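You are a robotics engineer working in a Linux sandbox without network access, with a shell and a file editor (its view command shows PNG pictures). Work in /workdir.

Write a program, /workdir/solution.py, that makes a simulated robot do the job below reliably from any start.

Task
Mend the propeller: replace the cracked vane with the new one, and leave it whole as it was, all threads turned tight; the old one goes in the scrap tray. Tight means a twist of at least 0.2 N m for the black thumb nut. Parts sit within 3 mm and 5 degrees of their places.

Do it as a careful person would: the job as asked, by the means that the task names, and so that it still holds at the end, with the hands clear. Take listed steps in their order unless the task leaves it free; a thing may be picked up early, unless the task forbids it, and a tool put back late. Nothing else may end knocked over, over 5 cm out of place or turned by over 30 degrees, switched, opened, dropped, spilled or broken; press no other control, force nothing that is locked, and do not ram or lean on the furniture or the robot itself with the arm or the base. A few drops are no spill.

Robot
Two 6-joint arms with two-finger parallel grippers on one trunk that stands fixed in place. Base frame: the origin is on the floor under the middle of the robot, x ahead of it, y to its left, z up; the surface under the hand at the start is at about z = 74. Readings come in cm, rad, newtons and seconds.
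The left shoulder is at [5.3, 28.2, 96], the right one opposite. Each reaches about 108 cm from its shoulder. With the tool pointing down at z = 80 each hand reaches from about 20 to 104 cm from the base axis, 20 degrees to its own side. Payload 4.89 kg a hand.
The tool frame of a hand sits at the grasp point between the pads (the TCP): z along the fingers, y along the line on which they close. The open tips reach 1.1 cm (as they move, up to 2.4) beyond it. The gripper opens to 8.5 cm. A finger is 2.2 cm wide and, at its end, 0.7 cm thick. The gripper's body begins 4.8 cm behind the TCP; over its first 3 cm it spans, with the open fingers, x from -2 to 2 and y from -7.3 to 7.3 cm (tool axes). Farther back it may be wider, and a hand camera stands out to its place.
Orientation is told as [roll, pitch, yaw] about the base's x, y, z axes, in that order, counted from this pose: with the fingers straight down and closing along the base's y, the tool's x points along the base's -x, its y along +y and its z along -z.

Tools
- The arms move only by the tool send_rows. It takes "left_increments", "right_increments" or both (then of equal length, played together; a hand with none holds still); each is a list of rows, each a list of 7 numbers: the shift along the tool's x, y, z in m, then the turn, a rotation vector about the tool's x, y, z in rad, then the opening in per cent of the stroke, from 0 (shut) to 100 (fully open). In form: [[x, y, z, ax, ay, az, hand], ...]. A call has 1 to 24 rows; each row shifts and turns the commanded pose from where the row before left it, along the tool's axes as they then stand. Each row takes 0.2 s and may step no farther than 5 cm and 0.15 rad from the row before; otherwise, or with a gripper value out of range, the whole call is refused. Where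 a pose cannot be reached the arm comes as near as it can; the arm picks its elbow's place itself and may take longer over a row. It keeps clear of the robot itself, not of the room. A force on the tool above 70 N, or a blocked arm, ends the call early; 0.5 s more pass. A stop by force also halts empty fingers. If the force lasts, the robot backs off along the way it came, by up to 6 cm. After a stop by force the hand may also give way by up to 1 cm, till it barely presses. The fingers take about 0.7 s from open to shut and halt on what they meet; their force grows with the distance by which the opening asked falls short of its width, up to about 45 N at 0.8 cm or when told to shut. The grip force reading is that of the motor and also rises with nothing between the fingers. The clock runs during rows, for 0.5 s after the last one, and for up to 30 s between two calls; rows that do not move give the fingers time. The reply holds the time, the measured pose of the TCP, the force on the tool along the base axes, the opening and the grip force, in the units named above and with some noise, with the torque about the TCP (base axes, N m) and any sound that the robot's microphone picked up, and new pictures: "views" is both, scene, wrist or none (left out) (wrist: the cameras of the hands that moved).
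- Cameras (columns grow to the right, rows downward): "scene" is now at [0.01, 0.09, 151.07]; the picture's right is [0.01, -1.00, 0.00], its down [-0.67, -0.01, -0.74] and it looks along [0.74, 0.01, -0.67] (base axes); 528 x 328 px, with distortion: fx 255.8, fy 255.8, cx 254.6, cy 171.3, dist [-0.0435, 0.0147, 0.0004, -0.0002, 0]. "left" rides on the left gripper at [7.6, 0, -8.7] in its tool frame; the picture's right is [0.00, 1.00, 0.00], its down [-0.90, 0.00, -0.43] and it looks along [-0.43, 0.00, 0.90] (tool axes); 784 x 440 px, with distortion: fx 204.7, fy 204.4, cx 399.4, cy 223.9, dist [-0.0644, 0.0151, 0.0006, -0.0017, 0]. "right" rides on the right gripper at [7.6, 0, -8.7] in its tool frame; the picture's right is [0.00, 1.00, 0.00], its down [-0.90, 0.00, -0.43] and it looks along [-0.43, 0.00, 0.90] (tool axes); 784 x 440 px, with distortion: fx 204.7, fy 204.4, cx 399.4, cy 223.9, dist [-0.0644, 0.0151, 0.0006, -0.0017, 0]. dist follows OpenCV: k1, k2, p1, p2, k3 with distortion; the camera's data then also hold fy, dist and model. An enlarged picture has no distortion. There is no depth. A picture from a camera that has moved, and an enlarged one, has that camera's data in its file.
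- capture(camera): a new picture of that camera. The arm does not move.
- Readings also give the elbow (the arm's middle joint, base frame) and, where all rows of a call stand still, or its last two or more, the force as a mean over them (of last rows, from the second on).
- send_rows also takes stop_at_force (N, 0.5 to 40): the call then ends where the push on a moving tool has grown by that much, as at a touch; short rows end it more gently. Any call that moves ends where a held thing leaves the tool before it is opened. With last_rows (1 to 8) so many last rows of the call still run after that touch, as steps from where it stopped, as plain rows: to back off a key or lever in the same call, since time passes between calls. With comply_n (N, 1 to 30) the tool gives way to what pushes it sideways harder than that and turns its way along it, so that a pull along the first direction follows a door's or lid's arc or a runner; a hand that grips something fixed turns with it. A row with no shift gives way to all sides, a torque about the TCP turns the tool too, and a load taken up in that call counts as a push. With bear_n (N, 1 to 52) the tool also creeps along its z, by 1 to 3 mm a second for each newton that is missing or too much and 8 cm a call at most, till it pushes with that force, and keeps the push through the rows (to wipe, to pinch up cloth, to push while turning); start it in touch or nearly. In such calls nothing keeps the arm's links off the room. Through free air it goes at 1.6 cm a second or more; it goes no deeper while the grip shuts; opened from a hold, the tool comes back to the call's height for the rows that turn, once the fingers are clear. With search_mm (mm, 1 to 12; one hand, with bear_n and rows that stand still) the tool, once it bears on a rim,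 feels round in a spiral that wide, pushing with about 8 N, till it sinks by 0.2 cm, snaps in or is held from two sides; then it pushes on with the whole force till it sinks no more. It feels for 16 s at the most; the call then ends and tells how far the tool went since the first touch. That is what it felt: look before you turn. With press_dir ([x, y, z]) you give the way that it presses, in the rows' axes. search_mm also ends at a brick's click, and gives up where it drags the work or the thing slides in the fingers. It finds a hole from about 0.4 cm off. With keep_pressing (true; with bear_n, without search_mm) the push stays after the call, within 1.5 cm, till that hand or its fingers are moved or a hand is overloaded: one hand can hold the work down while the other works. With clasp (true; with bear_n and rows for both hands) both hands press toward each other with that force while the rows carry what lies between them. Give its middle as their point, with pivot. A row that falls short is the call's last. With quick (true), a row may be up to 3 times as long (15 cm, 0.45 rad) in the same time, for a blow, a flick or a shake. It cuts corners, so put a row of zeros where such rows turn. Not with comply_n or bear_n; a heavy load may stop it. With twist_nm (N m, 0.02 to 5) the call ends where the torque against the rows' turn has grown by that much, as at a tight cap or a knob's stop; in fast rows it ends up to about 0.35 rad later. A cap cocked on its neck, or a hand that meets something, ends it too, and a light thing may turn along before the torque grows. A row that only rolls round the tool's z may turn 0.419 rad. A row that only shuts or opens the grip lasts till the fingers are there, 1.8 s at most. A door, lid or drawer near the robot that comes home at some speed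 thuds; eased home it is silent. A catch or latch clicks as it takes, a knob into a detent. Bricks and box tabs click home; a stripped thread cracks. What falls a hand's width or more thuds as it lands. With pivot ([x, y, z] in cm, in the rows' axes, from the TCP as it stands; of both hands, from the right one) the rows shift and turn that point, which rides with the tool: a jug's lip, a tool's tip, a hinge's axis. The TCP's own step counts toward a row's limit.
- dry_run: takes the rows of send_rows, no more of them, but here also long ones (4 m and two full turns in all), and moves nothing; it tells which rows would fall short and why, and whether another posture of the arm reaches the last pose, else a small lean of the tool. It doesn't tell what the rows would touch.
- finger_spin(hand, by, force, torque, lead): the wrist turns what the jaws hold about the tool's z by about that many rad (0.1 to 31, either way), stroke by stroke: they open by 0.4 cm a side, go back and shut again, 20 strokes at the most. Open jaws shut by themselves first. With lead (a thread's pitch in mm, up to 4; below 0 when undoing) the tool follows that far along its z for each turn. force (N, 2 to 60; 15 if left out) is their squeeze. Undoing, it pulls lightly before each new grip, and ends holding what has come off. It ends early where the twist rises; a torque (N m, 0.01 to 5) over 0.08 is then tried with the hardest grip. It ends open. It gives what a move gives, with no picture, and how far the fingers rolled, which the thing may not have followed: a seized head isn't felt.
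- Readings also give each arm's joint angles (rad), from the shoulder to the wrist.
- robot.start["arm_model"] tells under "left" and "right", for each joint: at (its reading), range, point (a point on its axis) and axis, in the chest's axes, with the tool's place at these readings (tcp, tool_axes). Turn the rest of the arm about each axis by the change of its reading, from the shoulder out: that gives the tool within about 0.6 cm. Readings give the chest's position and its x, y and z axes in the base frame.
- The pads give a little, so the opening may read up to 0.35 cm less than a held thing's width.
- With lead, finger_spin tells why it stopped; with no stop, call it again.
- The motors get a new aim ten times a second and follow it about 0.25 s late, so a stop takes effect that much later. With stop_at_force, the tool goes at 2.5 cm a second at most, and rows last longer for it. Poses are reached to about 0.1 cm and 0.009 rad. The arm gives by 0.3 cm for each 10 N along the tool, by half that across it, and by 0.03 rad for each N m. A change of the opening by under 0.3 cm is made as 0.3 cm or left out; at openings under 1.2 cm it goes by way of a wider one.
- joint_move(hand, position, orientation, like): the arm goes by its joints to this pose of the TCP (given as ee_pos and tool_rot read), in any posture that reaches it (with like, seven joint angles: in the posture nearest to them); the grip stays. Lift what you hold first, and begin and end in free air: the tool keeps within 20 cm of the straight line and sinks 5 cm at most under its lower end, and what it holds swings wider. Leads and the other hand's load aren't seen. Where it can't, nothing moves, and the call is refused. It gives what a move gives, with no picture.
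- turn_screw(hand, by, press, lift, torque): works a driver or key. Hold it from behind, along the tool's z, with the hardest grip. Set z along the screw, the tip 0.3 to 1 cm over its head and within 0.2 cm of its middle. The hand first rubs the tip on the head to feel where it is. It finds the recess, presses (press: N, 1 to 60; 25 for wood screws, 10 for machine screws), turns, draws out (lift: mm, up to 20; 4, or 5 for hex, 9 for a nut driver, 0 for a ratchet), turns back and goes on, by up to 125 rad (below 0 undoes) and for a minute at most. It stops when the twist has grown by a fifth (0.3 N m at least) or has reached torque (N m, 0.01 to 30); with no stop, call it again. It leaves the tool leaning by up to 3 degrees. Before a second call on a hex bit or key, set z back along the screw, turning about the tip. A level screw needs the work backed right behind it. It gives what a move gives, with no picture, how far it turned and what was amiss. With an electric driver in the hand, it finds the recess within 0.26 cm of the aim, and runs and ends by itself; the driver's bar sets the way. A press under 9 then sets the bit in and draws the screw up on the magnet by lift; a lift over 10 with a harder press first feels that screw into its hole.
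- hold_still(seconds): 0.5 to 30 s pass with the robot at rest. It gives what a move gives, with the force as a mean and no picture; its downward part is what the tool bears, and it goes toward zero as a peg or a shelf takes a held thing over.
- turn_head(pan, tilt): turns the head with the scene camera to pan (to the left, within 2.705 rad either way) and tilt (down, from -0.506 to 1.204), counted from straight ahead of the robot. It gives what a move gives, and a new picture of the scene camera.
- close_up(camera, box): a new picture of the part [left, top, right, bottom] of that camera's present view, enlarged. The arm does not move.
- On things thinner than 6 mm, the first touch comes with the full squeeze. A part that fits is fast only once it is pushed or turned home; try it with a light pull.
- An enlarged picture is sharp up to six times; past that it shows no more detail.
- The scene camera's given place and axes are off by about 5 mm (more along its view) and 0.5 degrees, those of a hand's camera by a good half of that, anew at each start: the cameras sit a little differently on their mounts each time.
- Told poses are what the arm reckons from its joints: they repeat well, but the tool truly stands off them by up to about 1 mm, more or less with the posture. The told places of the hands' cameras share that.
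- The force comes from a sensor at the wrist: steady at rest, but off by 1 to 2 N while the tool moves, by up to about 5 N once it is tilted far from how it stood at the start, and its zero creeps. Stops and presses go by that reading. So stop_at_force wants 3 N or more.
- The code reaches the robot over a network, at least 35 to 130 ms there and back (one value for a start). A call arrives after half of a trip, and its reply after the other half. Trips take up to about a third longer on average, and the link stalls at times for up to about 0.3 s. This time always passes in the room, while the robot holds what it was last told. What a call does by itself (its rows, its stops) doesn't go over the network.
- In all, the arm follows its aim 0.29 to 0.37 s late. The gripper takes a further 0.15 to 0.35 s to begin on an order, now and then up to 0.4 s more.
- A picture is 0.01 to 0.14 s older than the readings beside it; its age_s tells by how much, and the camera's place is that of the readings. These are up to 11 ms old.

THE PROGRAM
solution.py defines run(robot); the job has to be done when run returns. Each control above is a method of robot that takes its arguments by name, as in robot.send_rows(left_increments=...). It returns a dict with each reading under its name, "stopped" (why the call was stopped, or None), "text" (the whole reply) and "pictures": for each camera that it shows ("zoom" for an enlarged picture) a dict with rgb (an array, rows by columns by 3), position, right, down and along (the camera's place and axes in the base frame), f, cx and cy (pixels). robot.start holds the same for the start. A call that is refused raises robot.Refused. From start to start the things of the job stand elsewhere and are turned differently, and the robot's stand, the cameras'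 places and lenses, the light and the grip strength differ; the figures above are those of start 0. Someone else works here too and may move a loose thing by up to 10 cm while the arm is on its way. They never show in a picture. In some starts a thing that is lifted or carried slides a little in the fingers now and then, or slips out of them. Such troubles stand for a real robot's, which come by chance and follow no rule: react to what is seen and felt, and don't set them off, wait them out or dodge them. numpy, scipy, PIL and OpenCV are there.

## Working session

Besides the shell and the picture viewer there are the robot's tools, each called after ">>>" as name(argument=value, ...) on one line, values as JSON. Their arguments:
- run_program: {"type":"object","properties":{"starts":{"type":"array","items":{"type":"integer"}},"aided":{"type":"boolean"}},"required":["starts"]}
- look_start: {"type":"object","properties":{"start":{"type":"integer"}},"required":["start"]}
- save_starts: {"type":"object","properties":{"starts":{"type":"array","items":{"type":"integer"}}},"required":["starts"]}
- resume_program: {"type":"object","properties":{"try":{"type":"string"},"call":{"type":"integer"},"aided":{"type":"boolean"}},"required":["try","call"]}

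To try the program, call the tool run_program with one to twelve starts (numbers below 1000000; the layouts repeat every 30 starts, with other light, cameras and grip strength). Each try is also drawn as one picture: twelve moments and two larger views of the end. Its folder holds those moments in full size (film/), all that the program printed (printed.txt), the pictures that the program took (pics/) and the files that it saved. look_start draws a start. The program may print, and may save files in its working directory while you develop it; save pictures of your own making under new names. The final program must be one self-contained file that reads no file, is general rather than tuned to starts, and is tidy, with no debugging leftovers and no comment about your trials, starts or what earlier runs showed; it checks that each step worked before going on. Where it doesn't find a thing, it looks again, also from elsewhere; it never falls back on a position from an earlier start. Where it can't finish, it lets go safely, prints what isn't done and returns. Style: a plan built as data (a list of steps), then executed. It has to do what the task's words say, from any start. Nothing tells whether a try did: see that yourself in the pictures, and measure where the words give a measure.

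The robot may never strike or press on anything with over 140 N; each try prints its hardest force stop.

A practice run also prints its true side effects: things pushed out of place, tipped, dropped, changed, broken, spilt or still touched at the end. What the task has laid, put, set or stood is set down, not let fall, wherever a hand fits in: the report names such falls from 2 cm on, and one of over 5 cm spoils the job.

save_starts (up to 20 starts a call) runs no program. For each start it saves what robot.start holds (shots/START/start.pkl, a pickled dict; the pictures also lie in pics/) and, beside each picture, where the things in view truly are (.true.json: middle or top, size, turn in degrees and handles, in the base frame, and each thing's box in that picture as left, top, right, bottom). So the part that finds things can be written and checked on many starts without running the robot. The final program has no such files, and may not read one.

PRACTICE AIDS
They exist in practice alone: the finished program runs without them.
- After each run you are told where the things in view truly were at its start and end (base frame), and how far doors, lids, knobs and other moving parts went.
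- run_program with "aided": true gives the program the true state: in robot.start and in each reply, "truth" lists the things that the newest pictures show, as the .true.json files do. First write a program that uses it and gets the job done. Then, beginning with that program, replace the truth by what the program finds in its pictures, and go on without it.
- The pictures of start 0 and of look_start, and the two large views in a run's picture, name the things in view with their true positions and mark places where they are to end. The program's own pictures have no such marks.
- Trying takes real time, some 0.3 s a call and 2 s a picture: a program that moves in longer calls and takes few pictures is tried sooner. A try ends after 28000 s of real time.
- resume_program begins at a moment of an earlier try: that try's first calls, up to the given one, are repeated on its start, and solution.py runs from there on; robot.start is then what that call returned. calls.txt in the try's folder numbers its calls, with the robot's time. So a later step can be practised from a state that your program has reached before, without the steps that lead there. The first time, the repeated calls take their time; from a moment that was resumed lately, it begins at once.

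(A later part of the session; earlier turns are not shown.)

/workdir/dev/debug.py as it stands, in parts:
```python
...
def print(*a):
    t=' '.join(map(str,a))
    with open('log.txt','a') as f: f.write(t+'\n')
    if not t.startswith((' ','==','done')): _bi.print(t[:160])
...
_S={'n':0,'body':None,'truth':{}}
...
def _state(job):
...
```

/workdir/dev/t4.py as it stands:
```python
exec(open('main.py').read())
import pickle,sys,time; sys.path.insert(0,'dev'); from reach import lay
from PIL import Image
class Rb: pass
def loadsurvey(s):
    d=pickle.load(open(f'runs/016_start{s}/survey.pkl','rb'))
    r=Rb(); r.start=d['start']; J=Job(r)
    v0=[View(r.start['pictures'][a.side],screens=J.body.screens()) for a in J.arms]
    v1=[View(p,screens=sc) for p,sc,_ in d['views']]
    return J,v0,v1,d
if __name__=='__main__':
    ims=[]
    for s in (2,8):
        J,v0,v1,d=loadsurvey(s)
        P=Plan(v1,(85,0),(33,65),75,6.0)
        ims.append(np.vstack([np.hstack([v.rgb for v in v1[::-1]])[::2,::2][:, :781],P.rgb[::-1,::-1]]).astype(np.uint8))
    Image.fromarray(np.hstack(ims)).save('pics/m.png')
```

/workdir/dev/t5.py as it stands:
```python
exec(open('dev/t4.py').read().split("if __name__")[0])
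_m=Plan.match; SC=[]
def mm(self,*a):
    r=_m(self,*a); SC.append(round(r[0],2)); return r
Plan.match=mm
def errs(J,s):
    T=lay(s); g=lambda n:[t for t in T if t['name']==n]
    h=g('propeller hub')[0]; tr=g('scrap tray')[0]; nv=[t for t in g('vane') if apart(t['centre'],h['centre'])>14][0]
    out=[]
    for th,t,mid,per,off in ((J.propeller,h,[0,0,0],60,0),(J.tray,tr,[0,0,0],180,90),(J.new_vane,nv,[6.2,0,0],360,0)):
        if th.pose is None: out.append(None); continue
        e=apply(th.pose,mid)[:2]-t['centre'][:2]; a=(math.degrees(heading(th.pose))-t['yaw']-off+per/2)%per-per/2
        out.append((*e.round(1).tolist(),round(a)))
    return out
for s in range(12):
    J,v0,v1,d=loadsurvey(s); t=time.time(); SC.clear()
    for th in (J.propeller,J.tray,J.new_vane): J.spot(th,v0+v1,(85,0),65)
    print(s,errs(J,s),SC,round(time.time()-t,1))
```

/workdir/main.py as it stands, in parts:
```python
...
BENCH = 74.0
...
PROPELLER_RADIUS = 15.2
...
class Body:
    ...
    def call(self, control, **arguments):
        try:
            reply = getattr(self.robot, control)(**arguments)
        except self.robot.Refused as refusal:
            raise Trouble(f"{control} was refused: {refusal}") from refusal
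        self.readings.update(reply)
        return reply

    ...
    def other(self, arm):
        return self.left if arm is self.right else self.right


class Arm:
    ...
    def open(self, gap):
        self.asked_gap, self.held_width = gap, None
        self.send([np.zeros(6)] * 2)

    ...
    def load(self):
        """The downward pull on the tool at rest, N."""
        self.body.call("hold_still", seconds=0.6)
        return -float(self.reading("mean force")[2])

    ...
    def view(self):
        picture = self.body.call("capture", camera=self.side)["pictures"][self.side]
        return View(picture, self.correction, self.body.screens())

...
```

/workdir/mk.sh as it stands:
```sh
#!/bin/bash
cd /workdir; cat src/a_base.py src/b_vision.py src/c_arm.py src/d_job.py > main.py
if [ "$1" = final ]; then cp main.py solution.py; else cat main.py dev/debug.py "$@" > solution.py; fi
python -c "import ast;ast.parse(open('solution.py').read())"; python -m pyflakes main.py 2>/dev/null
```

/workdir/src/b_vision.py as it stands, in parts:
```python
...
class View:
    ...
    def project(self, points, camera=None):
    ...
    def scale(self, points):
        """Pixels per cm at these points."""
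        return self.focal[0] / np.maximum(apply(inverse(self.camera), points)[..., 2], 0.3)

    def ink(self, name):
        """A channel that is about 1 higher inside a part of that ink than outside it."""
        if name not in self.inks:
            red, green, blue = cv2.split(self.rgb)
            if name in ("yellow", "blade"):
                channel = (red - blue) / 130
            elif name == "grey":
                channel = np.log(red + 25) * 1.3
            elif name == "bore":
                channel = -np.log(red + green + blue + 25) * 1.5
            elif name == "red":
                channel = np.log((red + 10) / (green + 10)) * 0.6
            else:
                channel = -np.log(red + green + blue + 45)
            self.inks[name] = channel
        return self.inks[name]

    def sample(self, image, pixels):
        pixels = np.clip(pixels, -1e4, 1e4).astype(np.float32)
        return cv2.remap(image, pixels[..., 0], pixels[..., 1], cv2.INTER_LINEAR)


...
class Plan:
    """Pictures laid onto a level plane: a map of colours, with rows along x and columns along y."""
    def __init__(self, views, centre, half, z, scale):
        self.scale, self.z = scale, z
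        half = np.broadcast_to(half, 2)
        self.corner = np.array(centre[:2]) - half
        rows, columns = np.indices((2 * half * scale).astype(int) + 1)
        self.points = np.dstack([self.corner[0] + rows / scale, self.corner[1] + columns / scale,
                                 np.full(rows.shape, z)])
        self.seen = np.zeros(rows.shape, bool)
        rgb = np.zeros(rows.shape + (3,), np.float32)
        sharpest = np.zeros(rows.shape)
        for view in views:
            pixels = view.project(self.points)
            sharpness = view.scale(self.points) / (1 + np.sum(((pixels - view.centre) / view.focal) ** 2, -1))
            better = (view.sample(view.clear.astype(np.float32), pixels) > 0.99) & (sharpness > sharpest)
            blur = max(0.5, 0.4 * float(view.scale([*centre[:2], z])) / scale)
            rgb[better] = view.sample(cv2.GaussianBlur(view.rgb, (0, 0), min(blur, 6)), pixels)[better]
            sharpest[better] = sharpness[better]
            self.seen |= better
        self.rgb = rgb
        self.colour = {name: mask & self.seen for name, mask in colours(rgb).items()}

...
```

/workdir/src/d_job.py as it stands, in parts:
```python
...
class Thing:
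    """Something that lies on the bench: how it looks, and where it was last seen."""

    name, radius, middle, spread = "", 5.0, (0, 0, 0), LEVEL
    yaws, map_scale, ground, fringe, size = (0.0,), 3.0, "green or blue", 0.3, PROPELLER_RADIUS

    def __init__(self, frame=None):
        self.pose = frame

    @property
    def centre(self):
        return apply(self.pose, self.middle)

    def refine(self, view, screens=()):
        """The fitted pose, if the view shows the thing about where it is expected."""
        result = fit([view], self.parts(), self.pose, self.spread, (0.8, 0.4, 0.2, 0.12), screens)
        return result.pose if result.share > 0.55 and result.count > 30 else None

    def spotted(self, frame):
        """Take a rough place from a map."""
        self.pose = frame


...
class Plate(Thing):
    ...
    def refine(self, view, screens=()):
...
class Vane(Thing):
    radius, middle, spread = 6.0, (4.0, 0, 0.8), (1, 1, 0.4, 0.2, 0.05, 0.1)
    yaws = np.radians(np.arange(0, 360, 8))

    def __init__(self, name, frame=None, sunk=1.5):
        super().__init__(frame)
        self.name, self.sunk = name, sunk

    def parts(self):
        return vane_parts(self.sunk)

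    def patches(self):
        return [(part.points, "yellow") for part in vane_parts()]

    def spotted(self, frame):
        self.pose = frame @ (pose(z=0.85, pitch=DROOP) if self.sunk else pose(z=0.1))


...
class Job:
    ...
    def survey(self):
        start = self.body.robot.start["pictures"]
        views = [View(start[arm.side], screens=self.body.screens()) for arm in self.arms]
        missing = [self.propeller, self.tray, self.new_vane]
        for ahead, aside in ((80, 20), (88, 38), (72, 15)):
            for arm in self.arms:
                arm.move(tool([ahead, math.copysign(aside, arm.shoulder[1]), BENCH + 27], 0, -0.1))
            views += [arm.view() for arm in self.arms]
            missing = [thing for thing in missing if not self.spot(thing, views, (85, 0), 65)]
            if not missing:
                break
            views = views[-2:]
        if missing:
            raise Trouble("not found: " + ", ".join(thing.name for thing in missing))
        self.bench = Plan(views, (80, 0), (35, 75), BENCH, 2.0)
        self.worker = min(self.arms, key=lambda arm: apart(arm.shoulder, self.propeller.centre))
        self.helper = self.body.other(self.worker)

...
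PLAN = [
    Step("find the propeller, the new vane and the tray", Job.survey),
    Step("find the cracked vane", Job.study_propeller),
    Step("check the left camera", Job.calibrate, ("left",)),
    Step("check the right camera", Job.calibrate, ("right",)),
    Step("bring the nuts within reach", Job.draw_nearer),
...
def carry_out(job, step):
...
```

```bash
cd /workdir; python - <<'EOF'
p='src/d_job.py'; s=open(p).read()
s=s.replace("yaws = np.radians(np.arange(0, 360, 8))","yaws = np.radians(np.arange(0, 360, 6))")
s=s.replace(", fringe, size = (0.0,), 3.0, \"green or blue\", 0.3, PROPELLER_RADIUS",", fringe = (0.0,), 3.0, \"green or blue\", 0.3")
s=s.replace('''        self.bench = Plan(views, (80, 0), (35, 75), BENCH, 2.0)
''','''        for thing in (self.tray, self.new_vane):
            frame = thing.refine(max(views, key=lambda view: view.sharpness(thing.centre)))
            thing.pose = thing.pose if frame is None else frame
        self.bench = Plan(views, (80, 0), (35, 75), BENCH, 2.0)
''')
open(p,'w').write(s)
p='src/b_vision.py'; s=open(p).read()
s=s.replace('''    def ink(self, name):''','''    def sharpness(self, points):
        """A measure of how well the picture shows these points; 0 where it does not."""
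        pixels = self.project(np.atleast_2d(points))
        clear = self.sample(self.clear.astype(np.float32), pixels.reshape(-1, *pixels.shape[-2:])) > 0.99
        slant = 1 + np.sum(((pixels - self.centre) / self.focal) ** 2, -1)
        return np.squeeze(clear * self.scale(points) / slant)

    def ink(self, name):''')
s=s.replace('''            pixels = view.project(self.points)
            sharpness = view.scale(self.points) / (1 + np.sum(((pixels - view.centre) / view.focal) ** 2, -1))
            better = (view.sample(view.clear.astype(np.float32), pixels) > 0.99) & (sharpness > sharpest)
''','''            pixels, sharpness = view.project(self.points), view.sharpness(self.points)
            better = sharpness > sharpest
''')
open(p,'w').write(s)
EOF
./mk.sh
cat >> dev/t5.py <<'EOF'
    for thing in (J.tray,J.new_vane):
        frame = thing.refine(max(v0+v1, key=lambda view: view.sharpness(thing.centre)))
        if frame is None: print('no',thing.name)
        else: thing.pose=frame
    print('    ',errs(J,s))
EOF
python dev/t5.py | grep -v '^[0-9]'
cat > dev/mkresume.py <<'EOF'
"""python dev/mkresume.py RUN STEP [LASTSTEP] -> dev/x_resume.py ; prints the call number"""
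import sys,pickle,zlib,base64,numpy as np,os
run,step=sys.argv[1],int(sys.argv[2]); last=int(sys.argv[3]) if len(sys.argv)>3 else 99
root=run
while os.path.exists(f'runs/{root}/parent.txt'): root=open(f'runs/{root}/parent.txt').read().strip()
st=pickle.load(open(f'runs/{run}/state%02d.pkl'%step,'rb'))
s0=pickle.load(open(f'runs/{root}/state00.pkl','rb'))['start']
for p in s0['pictures'].values(): p['rgb']=np.zeros_like(p['rgb'])
st['start']=s0
b=pickle.load(open(f'runs/{root}/state01.pkl','rb'))['job']['bench']; b[2]['rgb']=None; st['job']['bench']=b
blob=base64.b85encode(zlib.compress(pickle.dumps(st))).decode()
open('dev/x_resume.py','w').write(f'''
def run(robot):
    import zlib,base64
    st=_pk.loads(zlib.decompress(base64.b85decode({blob!r})))
    open('parent.txt','w').write({root!r})
    now=robot.start; robot.start=st['start']; job=Job(robot)
    def back(v):
        if isinstance(v,tuple) and v and isinstance(v[0],str) and v[0]=='obj':
            o=object.__new__(globals()[v[1]]); o.__dict__.update(v[2]); return o
        if isinstance(v,list): return [back(x) for x in v]
        return v
    job.__dict__.update({{k:back(v) for k,v in st['job'].items()}})
    if st['worker']: job.worker=getattr(job.body,st['worker']); job.helper=job.body.other(job.worker)
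    for a in job.arms: a.__dict__.update(st['arms'][a.side])
    _S['n']=st['n']; job.body.call('hold_still',seconds=0.5)
    if 'hook' in globals(): return hook(job)
    for step in PLAN[{step}:{last}+1]:
        if not carry_out(job,step): print('Not done',step.title); return
    _pk.dump(_state(job)|dict(start=None),open('state%02d.pkl'%({last}+1),'wb'))
''')
print('call',st['n'])
EOF
./mk.sh
```

```text
     [(-0.1, -0.4, 0), (-0.4, -0.2, -1), (-0.2, -0.3, 1)]
     [(-0.2, 0.0, 1), (-0.3, -0.1, -1), (-0.1, -0.2, 3)]
     [(0.1, -0.2, 2), (-0.5, 0.1, 0), (-0.3, 0.1, 1)]
     [(0.1, -0.7, 0), (-0.5, -0.1, 0), (-0.1, -0.4, 0)]
     [(0.2, -0.2, -2), (-0.2, -0.1, 0), (0.0, -0.1, 2)]
     [(-0.2, 0.2, -1), (-0.7, 0.6, -1), (0.1, 0.1, 2)]
     [(0.0, -0.4, 0), (0.2, -1.1, 0), (-0.2, -0.4, 1)]
     [(-0.3, 0.1, -1), (0.2, 0.3, 0), (-0.3, 0.1, 2)]
     [(0.2, -0.6, 2), (0.5, -0.7, 0), (-0.2, -0.5, 1)]
     [(0.0, 0.0, 0), (-0.3, -0.0, 0), (0.0, 0.0, 0)]
     [(0.1, -0.2, 1), (-0.2, 0.3, -1), (-0.2, 0.0, 0)]
no scrap tray
     [(-0.2, -0.4, -1), (0.7, 0.6, 2), (0.2, -0.1, 1)]
```

>>> run_program(starts=[0,2,4,8], aided=true)

```text
start 0: the program ran to its end; ended at 452 s after 199 calls; force stops 0; side effects: none; picture: runs/017_start0/film.png
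truly, at the start (base frame, cm): propeller hub middle [85.8, -5.6, 76.3], turned -124.0 degrees; vane middle [80.8, -12.9, 75.5], turned -124.0 degrees; vane middle [89.6, -13.5, 75.5], turned -64.0 degrees; vane middle [94.5, -6.2, 75.5], turned -4.0 degrees; vane middle [90.7, 1.7, 75.5], turned 56.0 degrees; vane middle [81.9, 2.3, 75.5], turned 116.0 degrees; vane middle [81.3, -35.5, 75.4], turned 0.0 degrees; clamp plate middle [85.8, -5.6, 77.2], turned -124.0 degrees; black thumb nut middle [85.5, -9.4, 78.0], turned -124.0 degrees; black thumb nut middle [89.2, -3.9, 78.0], turned -124.0 degrees; black thumb nut middle [82.6, -3.4, 78.0], turned -124.0 degrees; cracked vane middle [77.0, -4.9, 75.5], turned 176.0 degrees; scrap tray top [84.4, 40.5, 74.4], turned -113.0 degrees; scrap tray middle [84.4, 40.5, 75.7], turned -113.0 degrees
truly, at the end (base frame, cm): propeller hub middle [84.2, -6.4, 76.3], turned -118.0 degrees; vane middle [80.1, -14.2, 75.3], turned -118.0 degrees; vane middle [88.9, -13.9, 75.3], turned -58.0 degrees; vane middle [93.0, -6.1, 75.3], turned 2.0 degrees; vane middle [88.4, 1.4, 75.3], turned 62.0 degrees; vane middle [79.6, 1.1, 75.3], turned 122.0 degrees; vane middle [81.3, -35.5, 75.4], turned 0.0 degrees; clamp plate middle [69.4, 14.0, 75.0], turned -103.0 degrees; black thumb nut middle [72.0, -24.1, 75.1], turned -12.0 degrees; black thumb nut middle [92.0, -26.5, 75.1], turned -19.0 degrees; black thumb nut middle [65.4, -17.0, 75.1], turned -11.0 degrees; cracked vane middle [82.9, 11.1, 74.7], turned -32.0 degrees; scrap tray top [84.4, 40.5, 74.4], turned -113.0 degrees; propeller leaflet middle [120.8, 8.8, 87.3], turned -105.0 degrees; scrap tray middle [84.4, 40.5, 75.7], turned -113.0 degrees
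put the cracked vane in the scrap tray: the fingers shut to 0.0 cm instead of 1.0
put the cracked vane in the scrap tray: the left arm does not reach [86. 39. 83.]
put the cracked vane in the scrap tray: the left arm does not reach [83.  9. 81.]
Not done: put the cracked vane in the scrap tray; fit the new vane; put the clamp plate back; put nut 1 on its stud; run nut 1 down; put nut 2 on its stud; run

start 2: the program ran to its end; ended at 441 s after 202 calls; force stops 0; side effects: none; picture: runs/017_start2/film.png
truly, at the start (base frame, cm): propeller hub middle [84.2, 13.2, 76.3], turned -114.0 degrees; vane middle [80.6, 5.2, 75.5], turned -114.0 degrees; vane middle [89.3, 6.1, 75.5], turned -54.0 degrees; vane middle [92.9, 14.1, 75.5], turned 6.0 degrees; vane middle [87.8, 21.2, 75.5], turned 66.0 degrees; vane middle [79.0, 20.3, 75.5], turned 126.0 degrees; vane middle [81.3, -35.5, 75.4], turned 0.0 degrees; clamp plate middle [84.1, 13.2, 77.2], turned -114.0 degrees; black thumb nut middle [84.5, 9.4, 78.0], turned -114.0 degrees; black thumb nut middle [87.2, 15.4, 78.0], turned -114.0 degrees; black thumb nut middle [80.7, 14.8, 78.0], turned -114.0 degrees; cracked vane middle [75.4, 12.3, 75.5], turned -174.0 degrees; scrap tray top [83.6, 39.8, 74.4], turned -105.0 degrees; scrap tray middle [83.6, 39.8, 75.7], turned -105.0 degrees
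truly, at the end (base frame, cm): propeller hub middle [84.1, 13.2, 76.3], turned -112.0 degrees; vane middle [80.8, 5.0, 75.3], turned -112.0 degrees; vane middle [89.6, 6.3, 75.3], turned -52.0 degrees; vane middle [92.8, 14.5, 75.3], turned 8.0 degrees; vane middle [87.4, 21.4, 75.3], turned 69.0 degrees; vane middle [78.6, 20.2, 75.3], turned 128.0 degrees; vane middle [81.3, -35.5, 75.4], turned 0.0 degrees; clamp plate middle [69.5, -6.9, 75.0], turned -129.0 degrees; black thumb nut middle [64.4, 18.1, 75.1], turned 11.0 degrees; black thumb nut middle [71.0, 30.6, 75.1], turned 16.0 degrees; black thumb nut middle [65.5, 24.5, 75.1], turned 13.0 degrees; cracked vane middle [83.9, 39.1, 75.1], turned 166.0 degrees; scrap tray top [83.6, 39.8, 74.4], turned -105.0 degrees; scrap tray middle [83.6, 39.8, 75.7], turned -105.0 degrees
fit the new vane: the fingers shut to 0.0 cm instead of 1.0
fit the new vane: the fingers shut to 0.0 cm instead of 1.0
fit the new vane: the fingers shut to 0.0 cm instead of 1.0
Not done: fit the new vane; put the clamp plate back; put nut 1 on its stud; run nut 1 down; put nut 2 on its stud; run nut 2 down; put nut 3 on its stud; run n

start 4: the program ran to its end; ended at 393 s after 169 calls; force stops 0; side effects: none; picture: runs/017_start4/film.png
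truly, at the start (base frame, cm): propeller hub middle [79.8, -3.5, 76.3], turned -42.0 degrees; vane middle [86.4, -9.4, 75.5], turned -42.0 degrees; vane middle [88.2, -0.8, 75.5], turned 18.0 degrees; vane middle [81.6, 5.1, 75.5], turned 78.0 degrees; vane middle [73.3, 2.4, 75.5], turned 138.0 degrees; vane middle [71.5, -6.2, 75.5], turned -162.0 degrees; vane middle [81.3, -35.5, 75.4], turned 0.0 degrees; clamp plate middle [79.8, -3.5, 77.2], turned -42.0 degrees; black thumb nut middle [83.5, -4.3, 78.0], turned -42.0 degrees; black thumb nut middle [78.6, 0.1, 78.0], turned -42.0 degrees; black thumb nut middle [77.3, -6.3, 78.0], turned -42.0 degrees; cracked vane middle [78.0, -12.1, 75.5], turned -102.0 degrees; scrap tray top [80.1, 26.3, 74.4], turned -55.0 degrees; scrap tray middle [80.1, 26.3, 75.7], turned -55.0 degrees
truly, at the end (base frame, cm): propeller hub middle [79.9, -3.6, 76.3], turned -39.0 degrees; vane middle [86.8, -9.1, 75.3], turned -39.0 degrees; vane middle [88.2, -0.4, 75.3], turned 21.0 degrees; vane middle [81.3, 5.1, 75.3], turned 81.0 degrees; vane middle [73.1, 2.0, 75.3], turned 141.0 degrees; vane middle [71.7, -6.8, 75.3], turned -159.0 degrees; vane middle [81.3, -35.5, 75.4], turned 0.0 degrees; clamp plate middle [67.5, 15.5, 75.0], turned -24.0 degrees; black thumb nut middle [91.5, -22.0, 75.1], turned 65.0 degrees; black thumb nut middle [66.0, -20.5, 75.1], turned 68.0 degrees; black thumb nut middle [72.6, -24.0, 75.1], turned 67.0 degrees; cracked vane middle [78.6, 3.3, 76.7], turned -9.0 degrees; scrap tray top [80.1, 26.3, 74.4], turned -55.0 degrees; scrap tray middle [80.1, 26.3, 75.7], turned -55.0 degrees; propeller leaflet middle [111.4, -2.9, 87.3], turned -96.0 degrees
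put the cracked vane in the scrap tray: the right arm does not reach [71. 35. 83.]
put the cracked vane in the scrap tray: no hand reaches the cracked vane
put the cracked vane in the scrap tray: no hand reaches the cracked vane
Not done: put the cracked vane in the scrap tray; fit the new vane; put the clamp plate back; put nut 1 on its stud; run nut 1 down; put nut 2 on its stud; run

start 8: the program ran to its end; ended at 391 s after 164 calls; force stops 0; side effects: none; picture: runs/017_start8/film.png
truly, at the start (base frame, cm): propeller hub middle [88.5, -28.1, 76.3], turned -34.0 degrees; vane middle [95.8, -32.9, 75.5], turned -33.0 degrees; vane middle [96.3, -24.2, 75.5], turned 26.0 degrees; vane middle [89.0, -19.3, 75.5], turned 87.0 degrees; vane middle [81.1, -23.2, 75.5], turned 146.0 degrees; vane middle [80.6, -32.0, 75.5], turned -154.0 degrees; vane middle [86.3, -50.5, 75.4], turned 0.0 degrees; clamp plate middle [88.5, -28.1, 77.2], turned -34.0 degrees; black thumb nut middle [92.3, -28.3, 78.0], turned -34.0 degrees; black thumb nut middle [86.8, -24.7, 78.0], turned -34.0 degrees; black thumb nut middle [86.4, -31.3, 78.0], turned -34.0 degrees; cracked vane middle [87.9, -36.9, 75.5], turned -94.0 degrees; scrap tray top [88.4, 18.4, 74.4], turned -113.0 degrees; scrap tray middle [88.4, 18.4, 75.7], turned -113.0 degrees
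truly, at the end (base frame, cm): propeller hub middle [88.6, -28.2, 76.3], turned -31.0 degrees; vane middle [96.1, -32.7, 75.3], turned -31.0 degrees; vane middle [96.3, -23.9, 75.3], turned 29.0 degrees; vane middle [88.7, -19.4, 75.3], turned 89.0 degrees; vane middle [81.0, -23.7, 75.3], turned 149.0 degrees; vane middle [80.8, -32.5, 75.3], turned -151.0 degrees; vane middle [86.3, -50.5, 75.4], turned 0.0 degrees; clamp plate middle [79.4, -5.1, 74.9], turned -15.0 degrees; black thumb nut middle [72.4, -44.0, 75.1], turned 72.0 degrees; black thumb nut middle [79.7, 3.8, 75.1], turned 101.0 degrees; black thumb nut middle [71.0, -51.0, 75.1], turned 70.0 degrees; cracked vane middle [88.4, -19.4, 76.2], turned -3.0 degrees; scrap tray top [88.4, 18.4, 74.4], turned -113.0 degrees; propeller leaflet middle [119.1, -10.8, 87.3], turned -93.0 degrees; scrap tray middle [88.4, 18.4, 75.7], turned -113.0 degrees
take off nut 2: the right arm does not reach [79.  6. 82.]
put the cracked vane in the scrap tray: the right arm does not reach [76. 28. 83.]
put the cracked vane in the scrap tray: no hand reaches the cracked vane
put the cracked vane in the scrap tray: no hand reaches the cracked vane
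Not done: put the cracked vane in the scrap tray; fit the new vane; put the clamp plate back; put nut 1 on its stud; run nut 1 down; put nut 2 on its stud; run
```

```bash
cd /workdir; grep -v "roll\|load" runs/017_start0/log.txt | cut -c1-190
```

```text
== step 0 find the propeller, the new vane and the tray  (call 0, t 0, cpu 0)
    #4 match propeller 0.68 [85.67, -6.0, 74.0, 56.0]
    #4 match scrap tray 0.72 [85.0, 40.5, 74.0, 156.0]
    #4 match new vane 0.76 [75.33, -36.67, 74.0, 6.0]
    #4 t5 fit refine:scrap tray [83.93, 40.29, 74.0, 156.0, 0.0, 0.0] sh 0.81 n 70 | crap tray [84.4, 40.5, 75.7] -113.0 t0
    #4 t5 fit refine:new vane [74.9, -35.83, 74.93, 0.7, 2.3, -2.2] sh 0.88 n 66 | vane [81.3, -35.5, 75.4] 0.0 t5
done: find the propeller, the new vane and the tray
== step 1 find the cracked vane  (call 4, t 5, cpu 6)
    #7 t16 fit study_propeller: [85.82, -5.87, 74.0, 56.0, 0.0, 0.0] sh 0.70 n 686 | eller hub [85.8, -5.6, 76.3] -124.0 t0
    #7 t16 fit study_propeller: [85.83, -5.86, 74.0, 55.9, 0.0, 0.0] sh 0.97 n 702 | eller hub [85.8, -5.6, 76.3] -124.0 t0
    cracks [0.0, 0.0, 0.0327, 0.0, 0.0, 0.0]
done: find the cracked vane
== step 2 check the left camera  (call 14, t 18, cpu 7)
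    #17 t27 fit refine:propeller [85.65, -5.33, 74.0, 175.8, 0.0, 0.0] sh 0.85 n 536 | eller hub [85.8, -5.6, 76.3] -124.0 t0
    #23 t36 fit calibrate: [85.81, -5.49, 74.0, 176.0, 0.0, 0.0] sh 0.94 n 1664 | eller hub [85.8, -5.6, 76.3] -124.0 t0 corr [0.086, 0.0259, -0.2983, -0.004, 0.003, -0.0009]
done: check the left camera
== step 3 check the right camera  (call 23, t 36, cpu 9)
    #27 t46 fit refine:propeller [85.53, -5.52, 74.0, 175.9, 0.0, 0.0] sh 0.93 n 542 | eller hub [85.8, -5.6, 76.3] -124.0 t0
    #33 t55 fit calibrate: [85.79, -5.54, 74.0, 175.7, 0.0, 0.0] sh 0.94 n 1633 | eller hub [85.8, -5.6, 76.3] -124.0 t0 corr [0.1487, -0.092, 0.0579, -0.009, 0.0059, 0.0044]
done: check the right camera
== step 4 bring the nuts within reach  (call 33, t 55, cpu 11)
    #35 t60 fit refine:propeller [85.77, -5.56, 74.0, 175.7, 0.0, 0.0] sh 0.93 n 434 | eller hub [85.8, -5.6, 76.3] -124.0 t0
    #42 t70 fit refine:propeller [85.34, -5.84, 74.0, -179.7, 0.0, 0.0] sh 0.19 n 439 | eller hub [84.3, -6.2, 76.3] -123.0 t0
    #43 match propeller 0.59 [84.44, -6.23, 74.0, 56.0]
    #45 t72 fit refine:propeller [84.27, -6.18, 74.0, 176.6, 0.0, 0.0] sh 0.94 n 433 | eller hub [84.3, -6.2, 76.3] -123.0 t0
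done: bring the nuts within reach
== step 5 take off nut 1  (call 45, t 72, cpu 12)
    #47 t78 fit refine:propeller [84.29, -6.16, 74.0, 176.5, 0.0, 0.0] sh 0.95 n 370 | eller hub [84.3, -6.2, 76.3] -123.0 t0
      #49 settle 1 calls, off [0.01, 0.01, 0.02]
    #53 t91 fit refine:propeller [84.29, -6.15, 74.0, 176.5, 0.0, 0.0] sh 0.94 n 371 | eller hub [84.3, -6.2, 76.3] -123.0 t0
    #54 t91 fit measure_nut: [87.7, -4.44, 76.93, 26.5, 0.0, 0.0] sh 0.99 n 68 | thumb nut [87.7, -4.5, 78.0] -123.0 t0
      #55 settle 1 calls, off [-0.07, 0.03, -0.0]
      #56 settle 0 calls, off [0.01, 0.01, -0.0]
      #74 right hand out of reach, approached as far as the arm can: row 4 (row 4: joint 3 at its end (1 is at the shoulder); short by 0.6 cm and 0.087 rad)
      #77 t166 STOP stopped in row 13 (right hand): the force on the tool changed by as much as was asked [92.05, -26.52, 77.81] F[-0.1, 0.2, 1.0]
    #81 t171 fit refine:thumb nut [91.98, -26.49, 74.0, 0.0, 0.0, 0.0] sh 0.99 n 69 | thumb nut [92.0, -26.5, 75.1] -19.0 t0
done: take off nut 1
== step 6 take off nut 2  (call 81, t 171, cpu 13)
    #84 t179 fit refine:propeller [84.32, -6.14, 74.0, 177.2, 0.0, 0.0] sh 0.94 n 425 | eller hub [84.3, -6.2, 76.3] -123.0 t0
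    #85 t179 fit measure_nut: [81.14, -4.08, 76.94, 147.2, 0.0, 0.0] sh 1.00 n 67 | thumb nut [81.1, -4.1, 78.0] -123.0 t0
      #86 settle 1 calls, off [0.03, -0.03, -0.03]
      #87 settle 0 calls, off [-0.02, 0.05, 0.04]
      #107 t253 STOP stopped in row 11 (right hand): the force on the tool changed by as much as was asked [65.46, -17.01, 77.81] F[-0.1, 0.0, 0.3]
    #111 t258 fit refine:thumb nut [65.44, -17.0, 74.0, 0.0, 0.0, 0.0] sh 1.00 n 69 | thumb nut [65.4, -17.0, 75.1] -11.0 t0
done: take off nut 2
== step 7 take off nut 3  (call 111, t 258, cpu 14)
    #114 t267 fit refine:propeller [84.31, -6.1, 74.0, 177.8, 0.0, 0.0] sh 0.94 n 363 | eller hub [84.3, -6.1, 76.3] -122.0 t0
    #115 t267 fit measure_nut: [84.16, -9.88, 76.9, -92.2, 0.0, 0.0] sh 0.99 n 67 | thumb nut [84.1, -9.9, 78.0] -122.0 t0
      #116 settle 1 calls, off [0.01, -0.01, 0.0]
      #117 settle 0 calls, off [0.02, -0.02, -0.03]
      #137 t340 STOP stopped in row 12 (right hand): the force on the tool changed by as much as was asked [71.97, -24.01, 77.75] F[0.1, 0.1, 0.5]
    #141 t345 fit refine:thumb nut [71.98, -24.03, 74.0, 0.0, 0.0, 0.0] sh 1.00 n 67 | thumb nut [72.0, -24.1, 75.1] -12.0 t0
done: take off nut 3
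== step 8 release the propeller  (call 141, t 345, cpu 15)
done: release the propeller
== step 9 take off the clamp plate  (call 144, t 353, cpu 15)
    #146 t356 fit refine:propeller [84.16, -6.1, 74.0, -179.8, 0.0, 0.0] sh 0.85 n 298 | eller hub [84.1, -6.1, 76.3] -120.0 t0
      #148 settle 0 calls, off [0.03, 0.02, -0.04]
      #155 t375 STOP stopped in row 12 (right hand): the force on the tool changed by as much as was asked [69.44, 14.03, 77.31] F[-0.2, 0.5, 0.0]
    #159 t380 fit refine:clamp plate [69.42, 14.0, 74.0, 46.8, 0.4, 0.1] sh 1.00 n 90 | amp plate [69.4, 14.0, 75.0] -103.0 t0
    #159 t380 fit refine:clamp plate [69.42, 14.01, 74.0, 47.0, 0.4, 0.1] sh 0.98 n 131 | amp plate [69.4, 14.0, 75.0] -103.0 t0
done: take off the clamp plate
== step 10 put the cracked vane in the scrap tray  (call 159, t 380, cpu 15)
    #164 t392 fit refine:propeller [84.22, -6.06, 74.0, -179.1, 0.0, 0.0] sh 0.96 n 668 | eller hub [84.1, -6.1, 76.3] -120.0 t0
    #166 t394 fit refine:cracked vane [81.61, -6.05, 75.23, -179.5, 3.1, -2.6] sh 0.99 n 69 | cked vane [75.3, -6.2, 75.3] -179.0 t4
      #168 settle 1 calls, off [-0.0, -0.02, -0.01]
      #170 t402 STOP stopped in row 2 (left hand): the held thing left the tool [78.02, -6.11, 78.93] F[-1.0, -1.0, -1.6]
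put the cracked vane in the scrap tray: the fingers shut to 0.0 cm instead of 1.0
    #175 t408 fit refine:propeller [84.25, -6.27, 74.0, -176.6, 0.0, 0.0] sh 0.95 n 673 | eller hub [84.2, -6.4, 76.3] -117.0 t0
    #177 t410 fit refine:cracked vane [81.71, -6.38, 75.17, -176.4, 3.0, -2.3] sh 1.00 n 70 | cked vane [75.4, -6.8, 75.4] -176.0 t4
      #178 settle 0 calls, off [-0.03, -0.05, -0.04]
    #182 t420 fit held_vane: [78.55, -6.66, 78.47, -176.5, -2.3, -0.0] sh 0.85 n 40 | eller hub [84.2, -6.4, 76.3] -117.0 t0
      #184 left hand out of reach, approached as far as the arm can: row 17 (row 17: joint 3 at its end (1 is at the shoulder); short by 1.1 cm and 0.14 rad)
      #185 left hand out of reach, approached as far as the arm can: row 1 (row 1: joint 3 at its end (1 is at the shoulder); short by 1.1 cm and 0.122 rad)
      #186 left hand out of reach, approached as far as the arm can: row 2 (row 2: joint 3 at its end (1 is at the shoulder); short by 0.7 cm and 0.087 rad)
      #187 left hand out of reach, approached as far as the arm can: row 1 (row 1: joint 3 at its end (1 is at the shoulder); short by 0.5 cm and 0.052 rad)
put the cracked vane in the scrap tray: the left arm does not reach [86. 39. 83.]
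      #188 t433 STOP stopped in row 21 (left hand): the force on the tool changed by as much as was asked [80.96, 12.35, 78.62] F[0.2, 1.2, 2.2]
    #193 t443 fit refine:cracked vane [81.71, -6.38, 75.17, -176.4, 3.0, -2.3] sh 0.00 n 72 | vane [80.1, -14.2, 75.3] -118.0 t5
    #194 match cracked vane 0.47 [84.02, 5.66, 74.0, 114.0]
      #195 left hand out of reach, approached as far as the arm can: row 12 (row 12: joint 3 at its end (1 is at the shoulder); short by 0.4 cm and 0.14 rad)
      #196 left hand out of reach, approached as far as the arm can: row 1 (row 1: joint 3 at its end (1 is at the shoulder); short by 0.5 cm and 0.122 rad)
      #197 left hand out of reach, approached as far as the arm can: row 1 (row 1: joint 3 at its end (1 is at the shoulder); short by 0.3 cm and 0.105 rad)
put the cracked vane in the scrap tray: the left arm does not reach [83.  9. 81.]
Not done: put the cracked vane in the scrap tray; fit the new vane; put the clamp plate back; put nut 1 on its stud; run nut 1 down; put nut 2 on its stud; run nut 2 down; put nut 3 on its s
```

```bash
cd /workdir; for s in 2 4 8; do echo ---- $s; sed -n '/== step 10/,$p' runs/017_start$s/log.txt | cut -c1-175 | grep -v "out of reach"; done; python - <<'EOF'
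import pickle
d=pickle.load(open('/workdir/shots/0/start.pkl','rb'))
m=d['arm_model']['right']
for k in m: print(k,m[k])
EOF
```

```text
---- 2
== step 10 put the cracked vane in the scrap tray  (call 147, t 347, cpu 13)
    #151 t355 fit refine:propeller [84.15, 13.15, 74.0, -171.1, 0.0, 0.0] sh 0.95 n 665 | eller hub [84.1, 13.2, 76.3] -112.0 t0
    #153 t357 fit refine:cracked vane [81.59, 12.74, 75.07, -171.9, 2.7, -2.1] sh 0.99 n 71 | cked vane [75.4, 12.0, 75.3] -172.0 t4
      #154 settle 0 calls, off [-0.01, 0.04, -0.02]
    #158 t366 fit held_vane: [78.47, 12.35, 78.44, -172.1, -1.1, 0.0] sh 0.83 n 41 | eller hub [84.1, 13.2, 76.3] -112.0 t0
    #163 t378 fit refine:scrap tray [83.97, 39.19, 74.0, 164.9, 0.0, 0.0] sh 0.97 n 33 | crap tray [83.6, 39.8, 75.7] -105.0 t0
      #165 t382 STOP stopped in row 8 (left hand): the force on the tool changed by as much as was asked [86.54, 38.43, 78.76] F[1.4, 0.7, 1.2]
    #170 match cracked vane 0.78 [90.3, 37.52, 74.0, 168.0]
done: put the cracked vane in the scrap tray
== step 11 fit the new vane  (call 170, t 392, cpu 14)
    #174 t398 fit refine:new vane [75.11, -35.48, 75.37, 0.2, 3.1, -2.5] sh 1.00 n 70 | vane [81.3, -35.5, 75.4] 0.0 t5
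      #176 settle 1 calls, off [0.04, -0.02, -0.01]
fit the new vane: the fingers shut to 0.0 cm instead of 1.0
    #185 t414 fit refine:new vane [75.13, -35.52, 75.41, 0.1, 4.0, -3.2] sh 1.00 n 68 | vane [81.3, -35.5, 75.4] 0.0 t5
      #186 settle 0 calls, off [-0.02, 0.02, 0.01]
fit the new vane: the fingers shut to 0.0 cm instead of 1.0
    #195 t429 fit refine:new vane [75.12, -35.55, 75.42, 0.2, 5.0, -4.1] sh 1.00 n 69 | vane [81.3, -35.5, 75.4] 0.0 t5
      #198 settle 2 calls, off [-0.03, -0.02, -0.02]
fit the new vane: the fingers shut to 0.0 cm instead of 1.0
Not done: fit the new vane; put the clamp plate back; put nut 1 on its stud; run nut 1 down; put nut 2 on its stud; run nut 2 down; put nut 3 on its stud; run nut 3 down; tigh
---- 4
== step 10 put the cracked vane in the scrap tray  (call 149, t 361, cpu 13)
    #152 t366 fit refine:propeller [79.97, -3.59, 74.0, -98.7, 0.0, 0.0] sh 0.94 n 666 | eller hub [79.9, -3.6, 76.3] -39.0 t0
    #154 t368 fit refine:cracked vane [79.55, -6.19, 75.02, -99.1, 2.8, -2.0] sh 1.00 n 71 | cked vane [78.5, -12.3, 75.3] -99.0 t5
      #155 settle 0 calls, off [0.01, -0.0, -0.05]
    #159 t377 fit held_vane: [79.1, -9.27, 78.48, -98.9, 1.2, 0.0] sh 0.83 n 41 | eller hub [79.9, -3.6, 76.3] -39.0 t0
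put the cracked vane in the scrap tray: the right arm does not reach [71. 35. 83.]
      #165 t388 STOP stopped in row 14 (right hand): the force on the tool changed by as much as was asked [76.21, 4.14, 80.28] F[-1.1, 0.6, 0.0]
put the cracked vane in the scrap tray: no hand reaches the cracked vane
put the cracked vane in the scrap tray: no hand reaches the cracked vane
Not done: put the cracked vane in the scrap tray; fit the new vane; put the clamp plate back; put nut 1 on its stud; run nut 1 down; put nut 2 on its stud; run nut 2 down; put
---- 8
== step 10 put the cracked vane in the scrap tray  (call 144, t 358, cpu 13)
    #147 t364 fit refine:propeller [88.65, -28.17, 74.0, -90.8, 0.0, 0.0] sh 0.93 n 664 | eller hub [88.5, -28.2, 76.3] -31.0 t0
    #149 t365 fit refine:cracked vane [88.66, -30.76, 74.86, -91.3, 1.8, 1.1] sh 1.00 n 70 | cked vane [88.4, -37.0, 75.3] -91.0 t5
      #150 settle 0 calls, off [0.01, 0.01, -0.04]
    #154 t374 fit held_vane: [88.63, -33.91, 78.3, -90.8, 1.4, 0.0] sh 0.83 n 41 | eller hub [88.6, -28.2, 76.3] -31.0 t0
put the cracked vane in the scrap tray: the right arm does not reach [76. 28. 83.]
      #160 t385 STOP stopped in row 12 (right hand): the force on the tool changed by as much as was asked [84.92, -19.14, 80.79] F[0.4, -0.7, 0.8]
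put the cracked vane in the scrap tray: no hand reaches the cracked vane
put the cracked vane in the scrap tray: no hand reaches the cracked vane
Not done: put the cracked vane in the scrap tray; fit the new vane; put the clamp plate back; put nut 1 on its stud; run nut 1 down; put nut 2 on its stud; run nut 2 down; put
at [0.10961, 0.17785, 0.0, 1.51704, 1.69611, 1.57045, 0.10978]
range [[-2.96706, 2.96706], [-1.65806, 1.95477], [0.0, 0.0], [0.03491, 2.86234], [-1.15192, 4.76475], [-2.96706, 2.96706], [-3.05433, 3.05433]]
point [[6.0, -42.0, 0.0], [4.49, -28.28, 0.0], [4.49, -28.28, 0.0], [13.4, -40.48, 41.83], [52.06, -36.23, 36.98], [50.68, -23.6, 36.98], [60.63, -22.51, 26.99]]
axis [[0.0, 0.0, 1.0], [-0.1093, 0.994, 0.0], [0.0, 0.0, 0.0], [-0.1093, 0.994, 0.0], [0.1093, -0.994, 0.0], [-0.994, -0.1093, -0.0013], [0.0012, 0.0004, -1.0]]
slides [False, False, False, False, False, False, False]
tcp [60.65, -22.5, 12.79]
tool_axes [[-1.0, 0.0002, -0.0012], [0.0002, 1.0, 0.0004], [0.0012, 0.0004, -1.0]]
```

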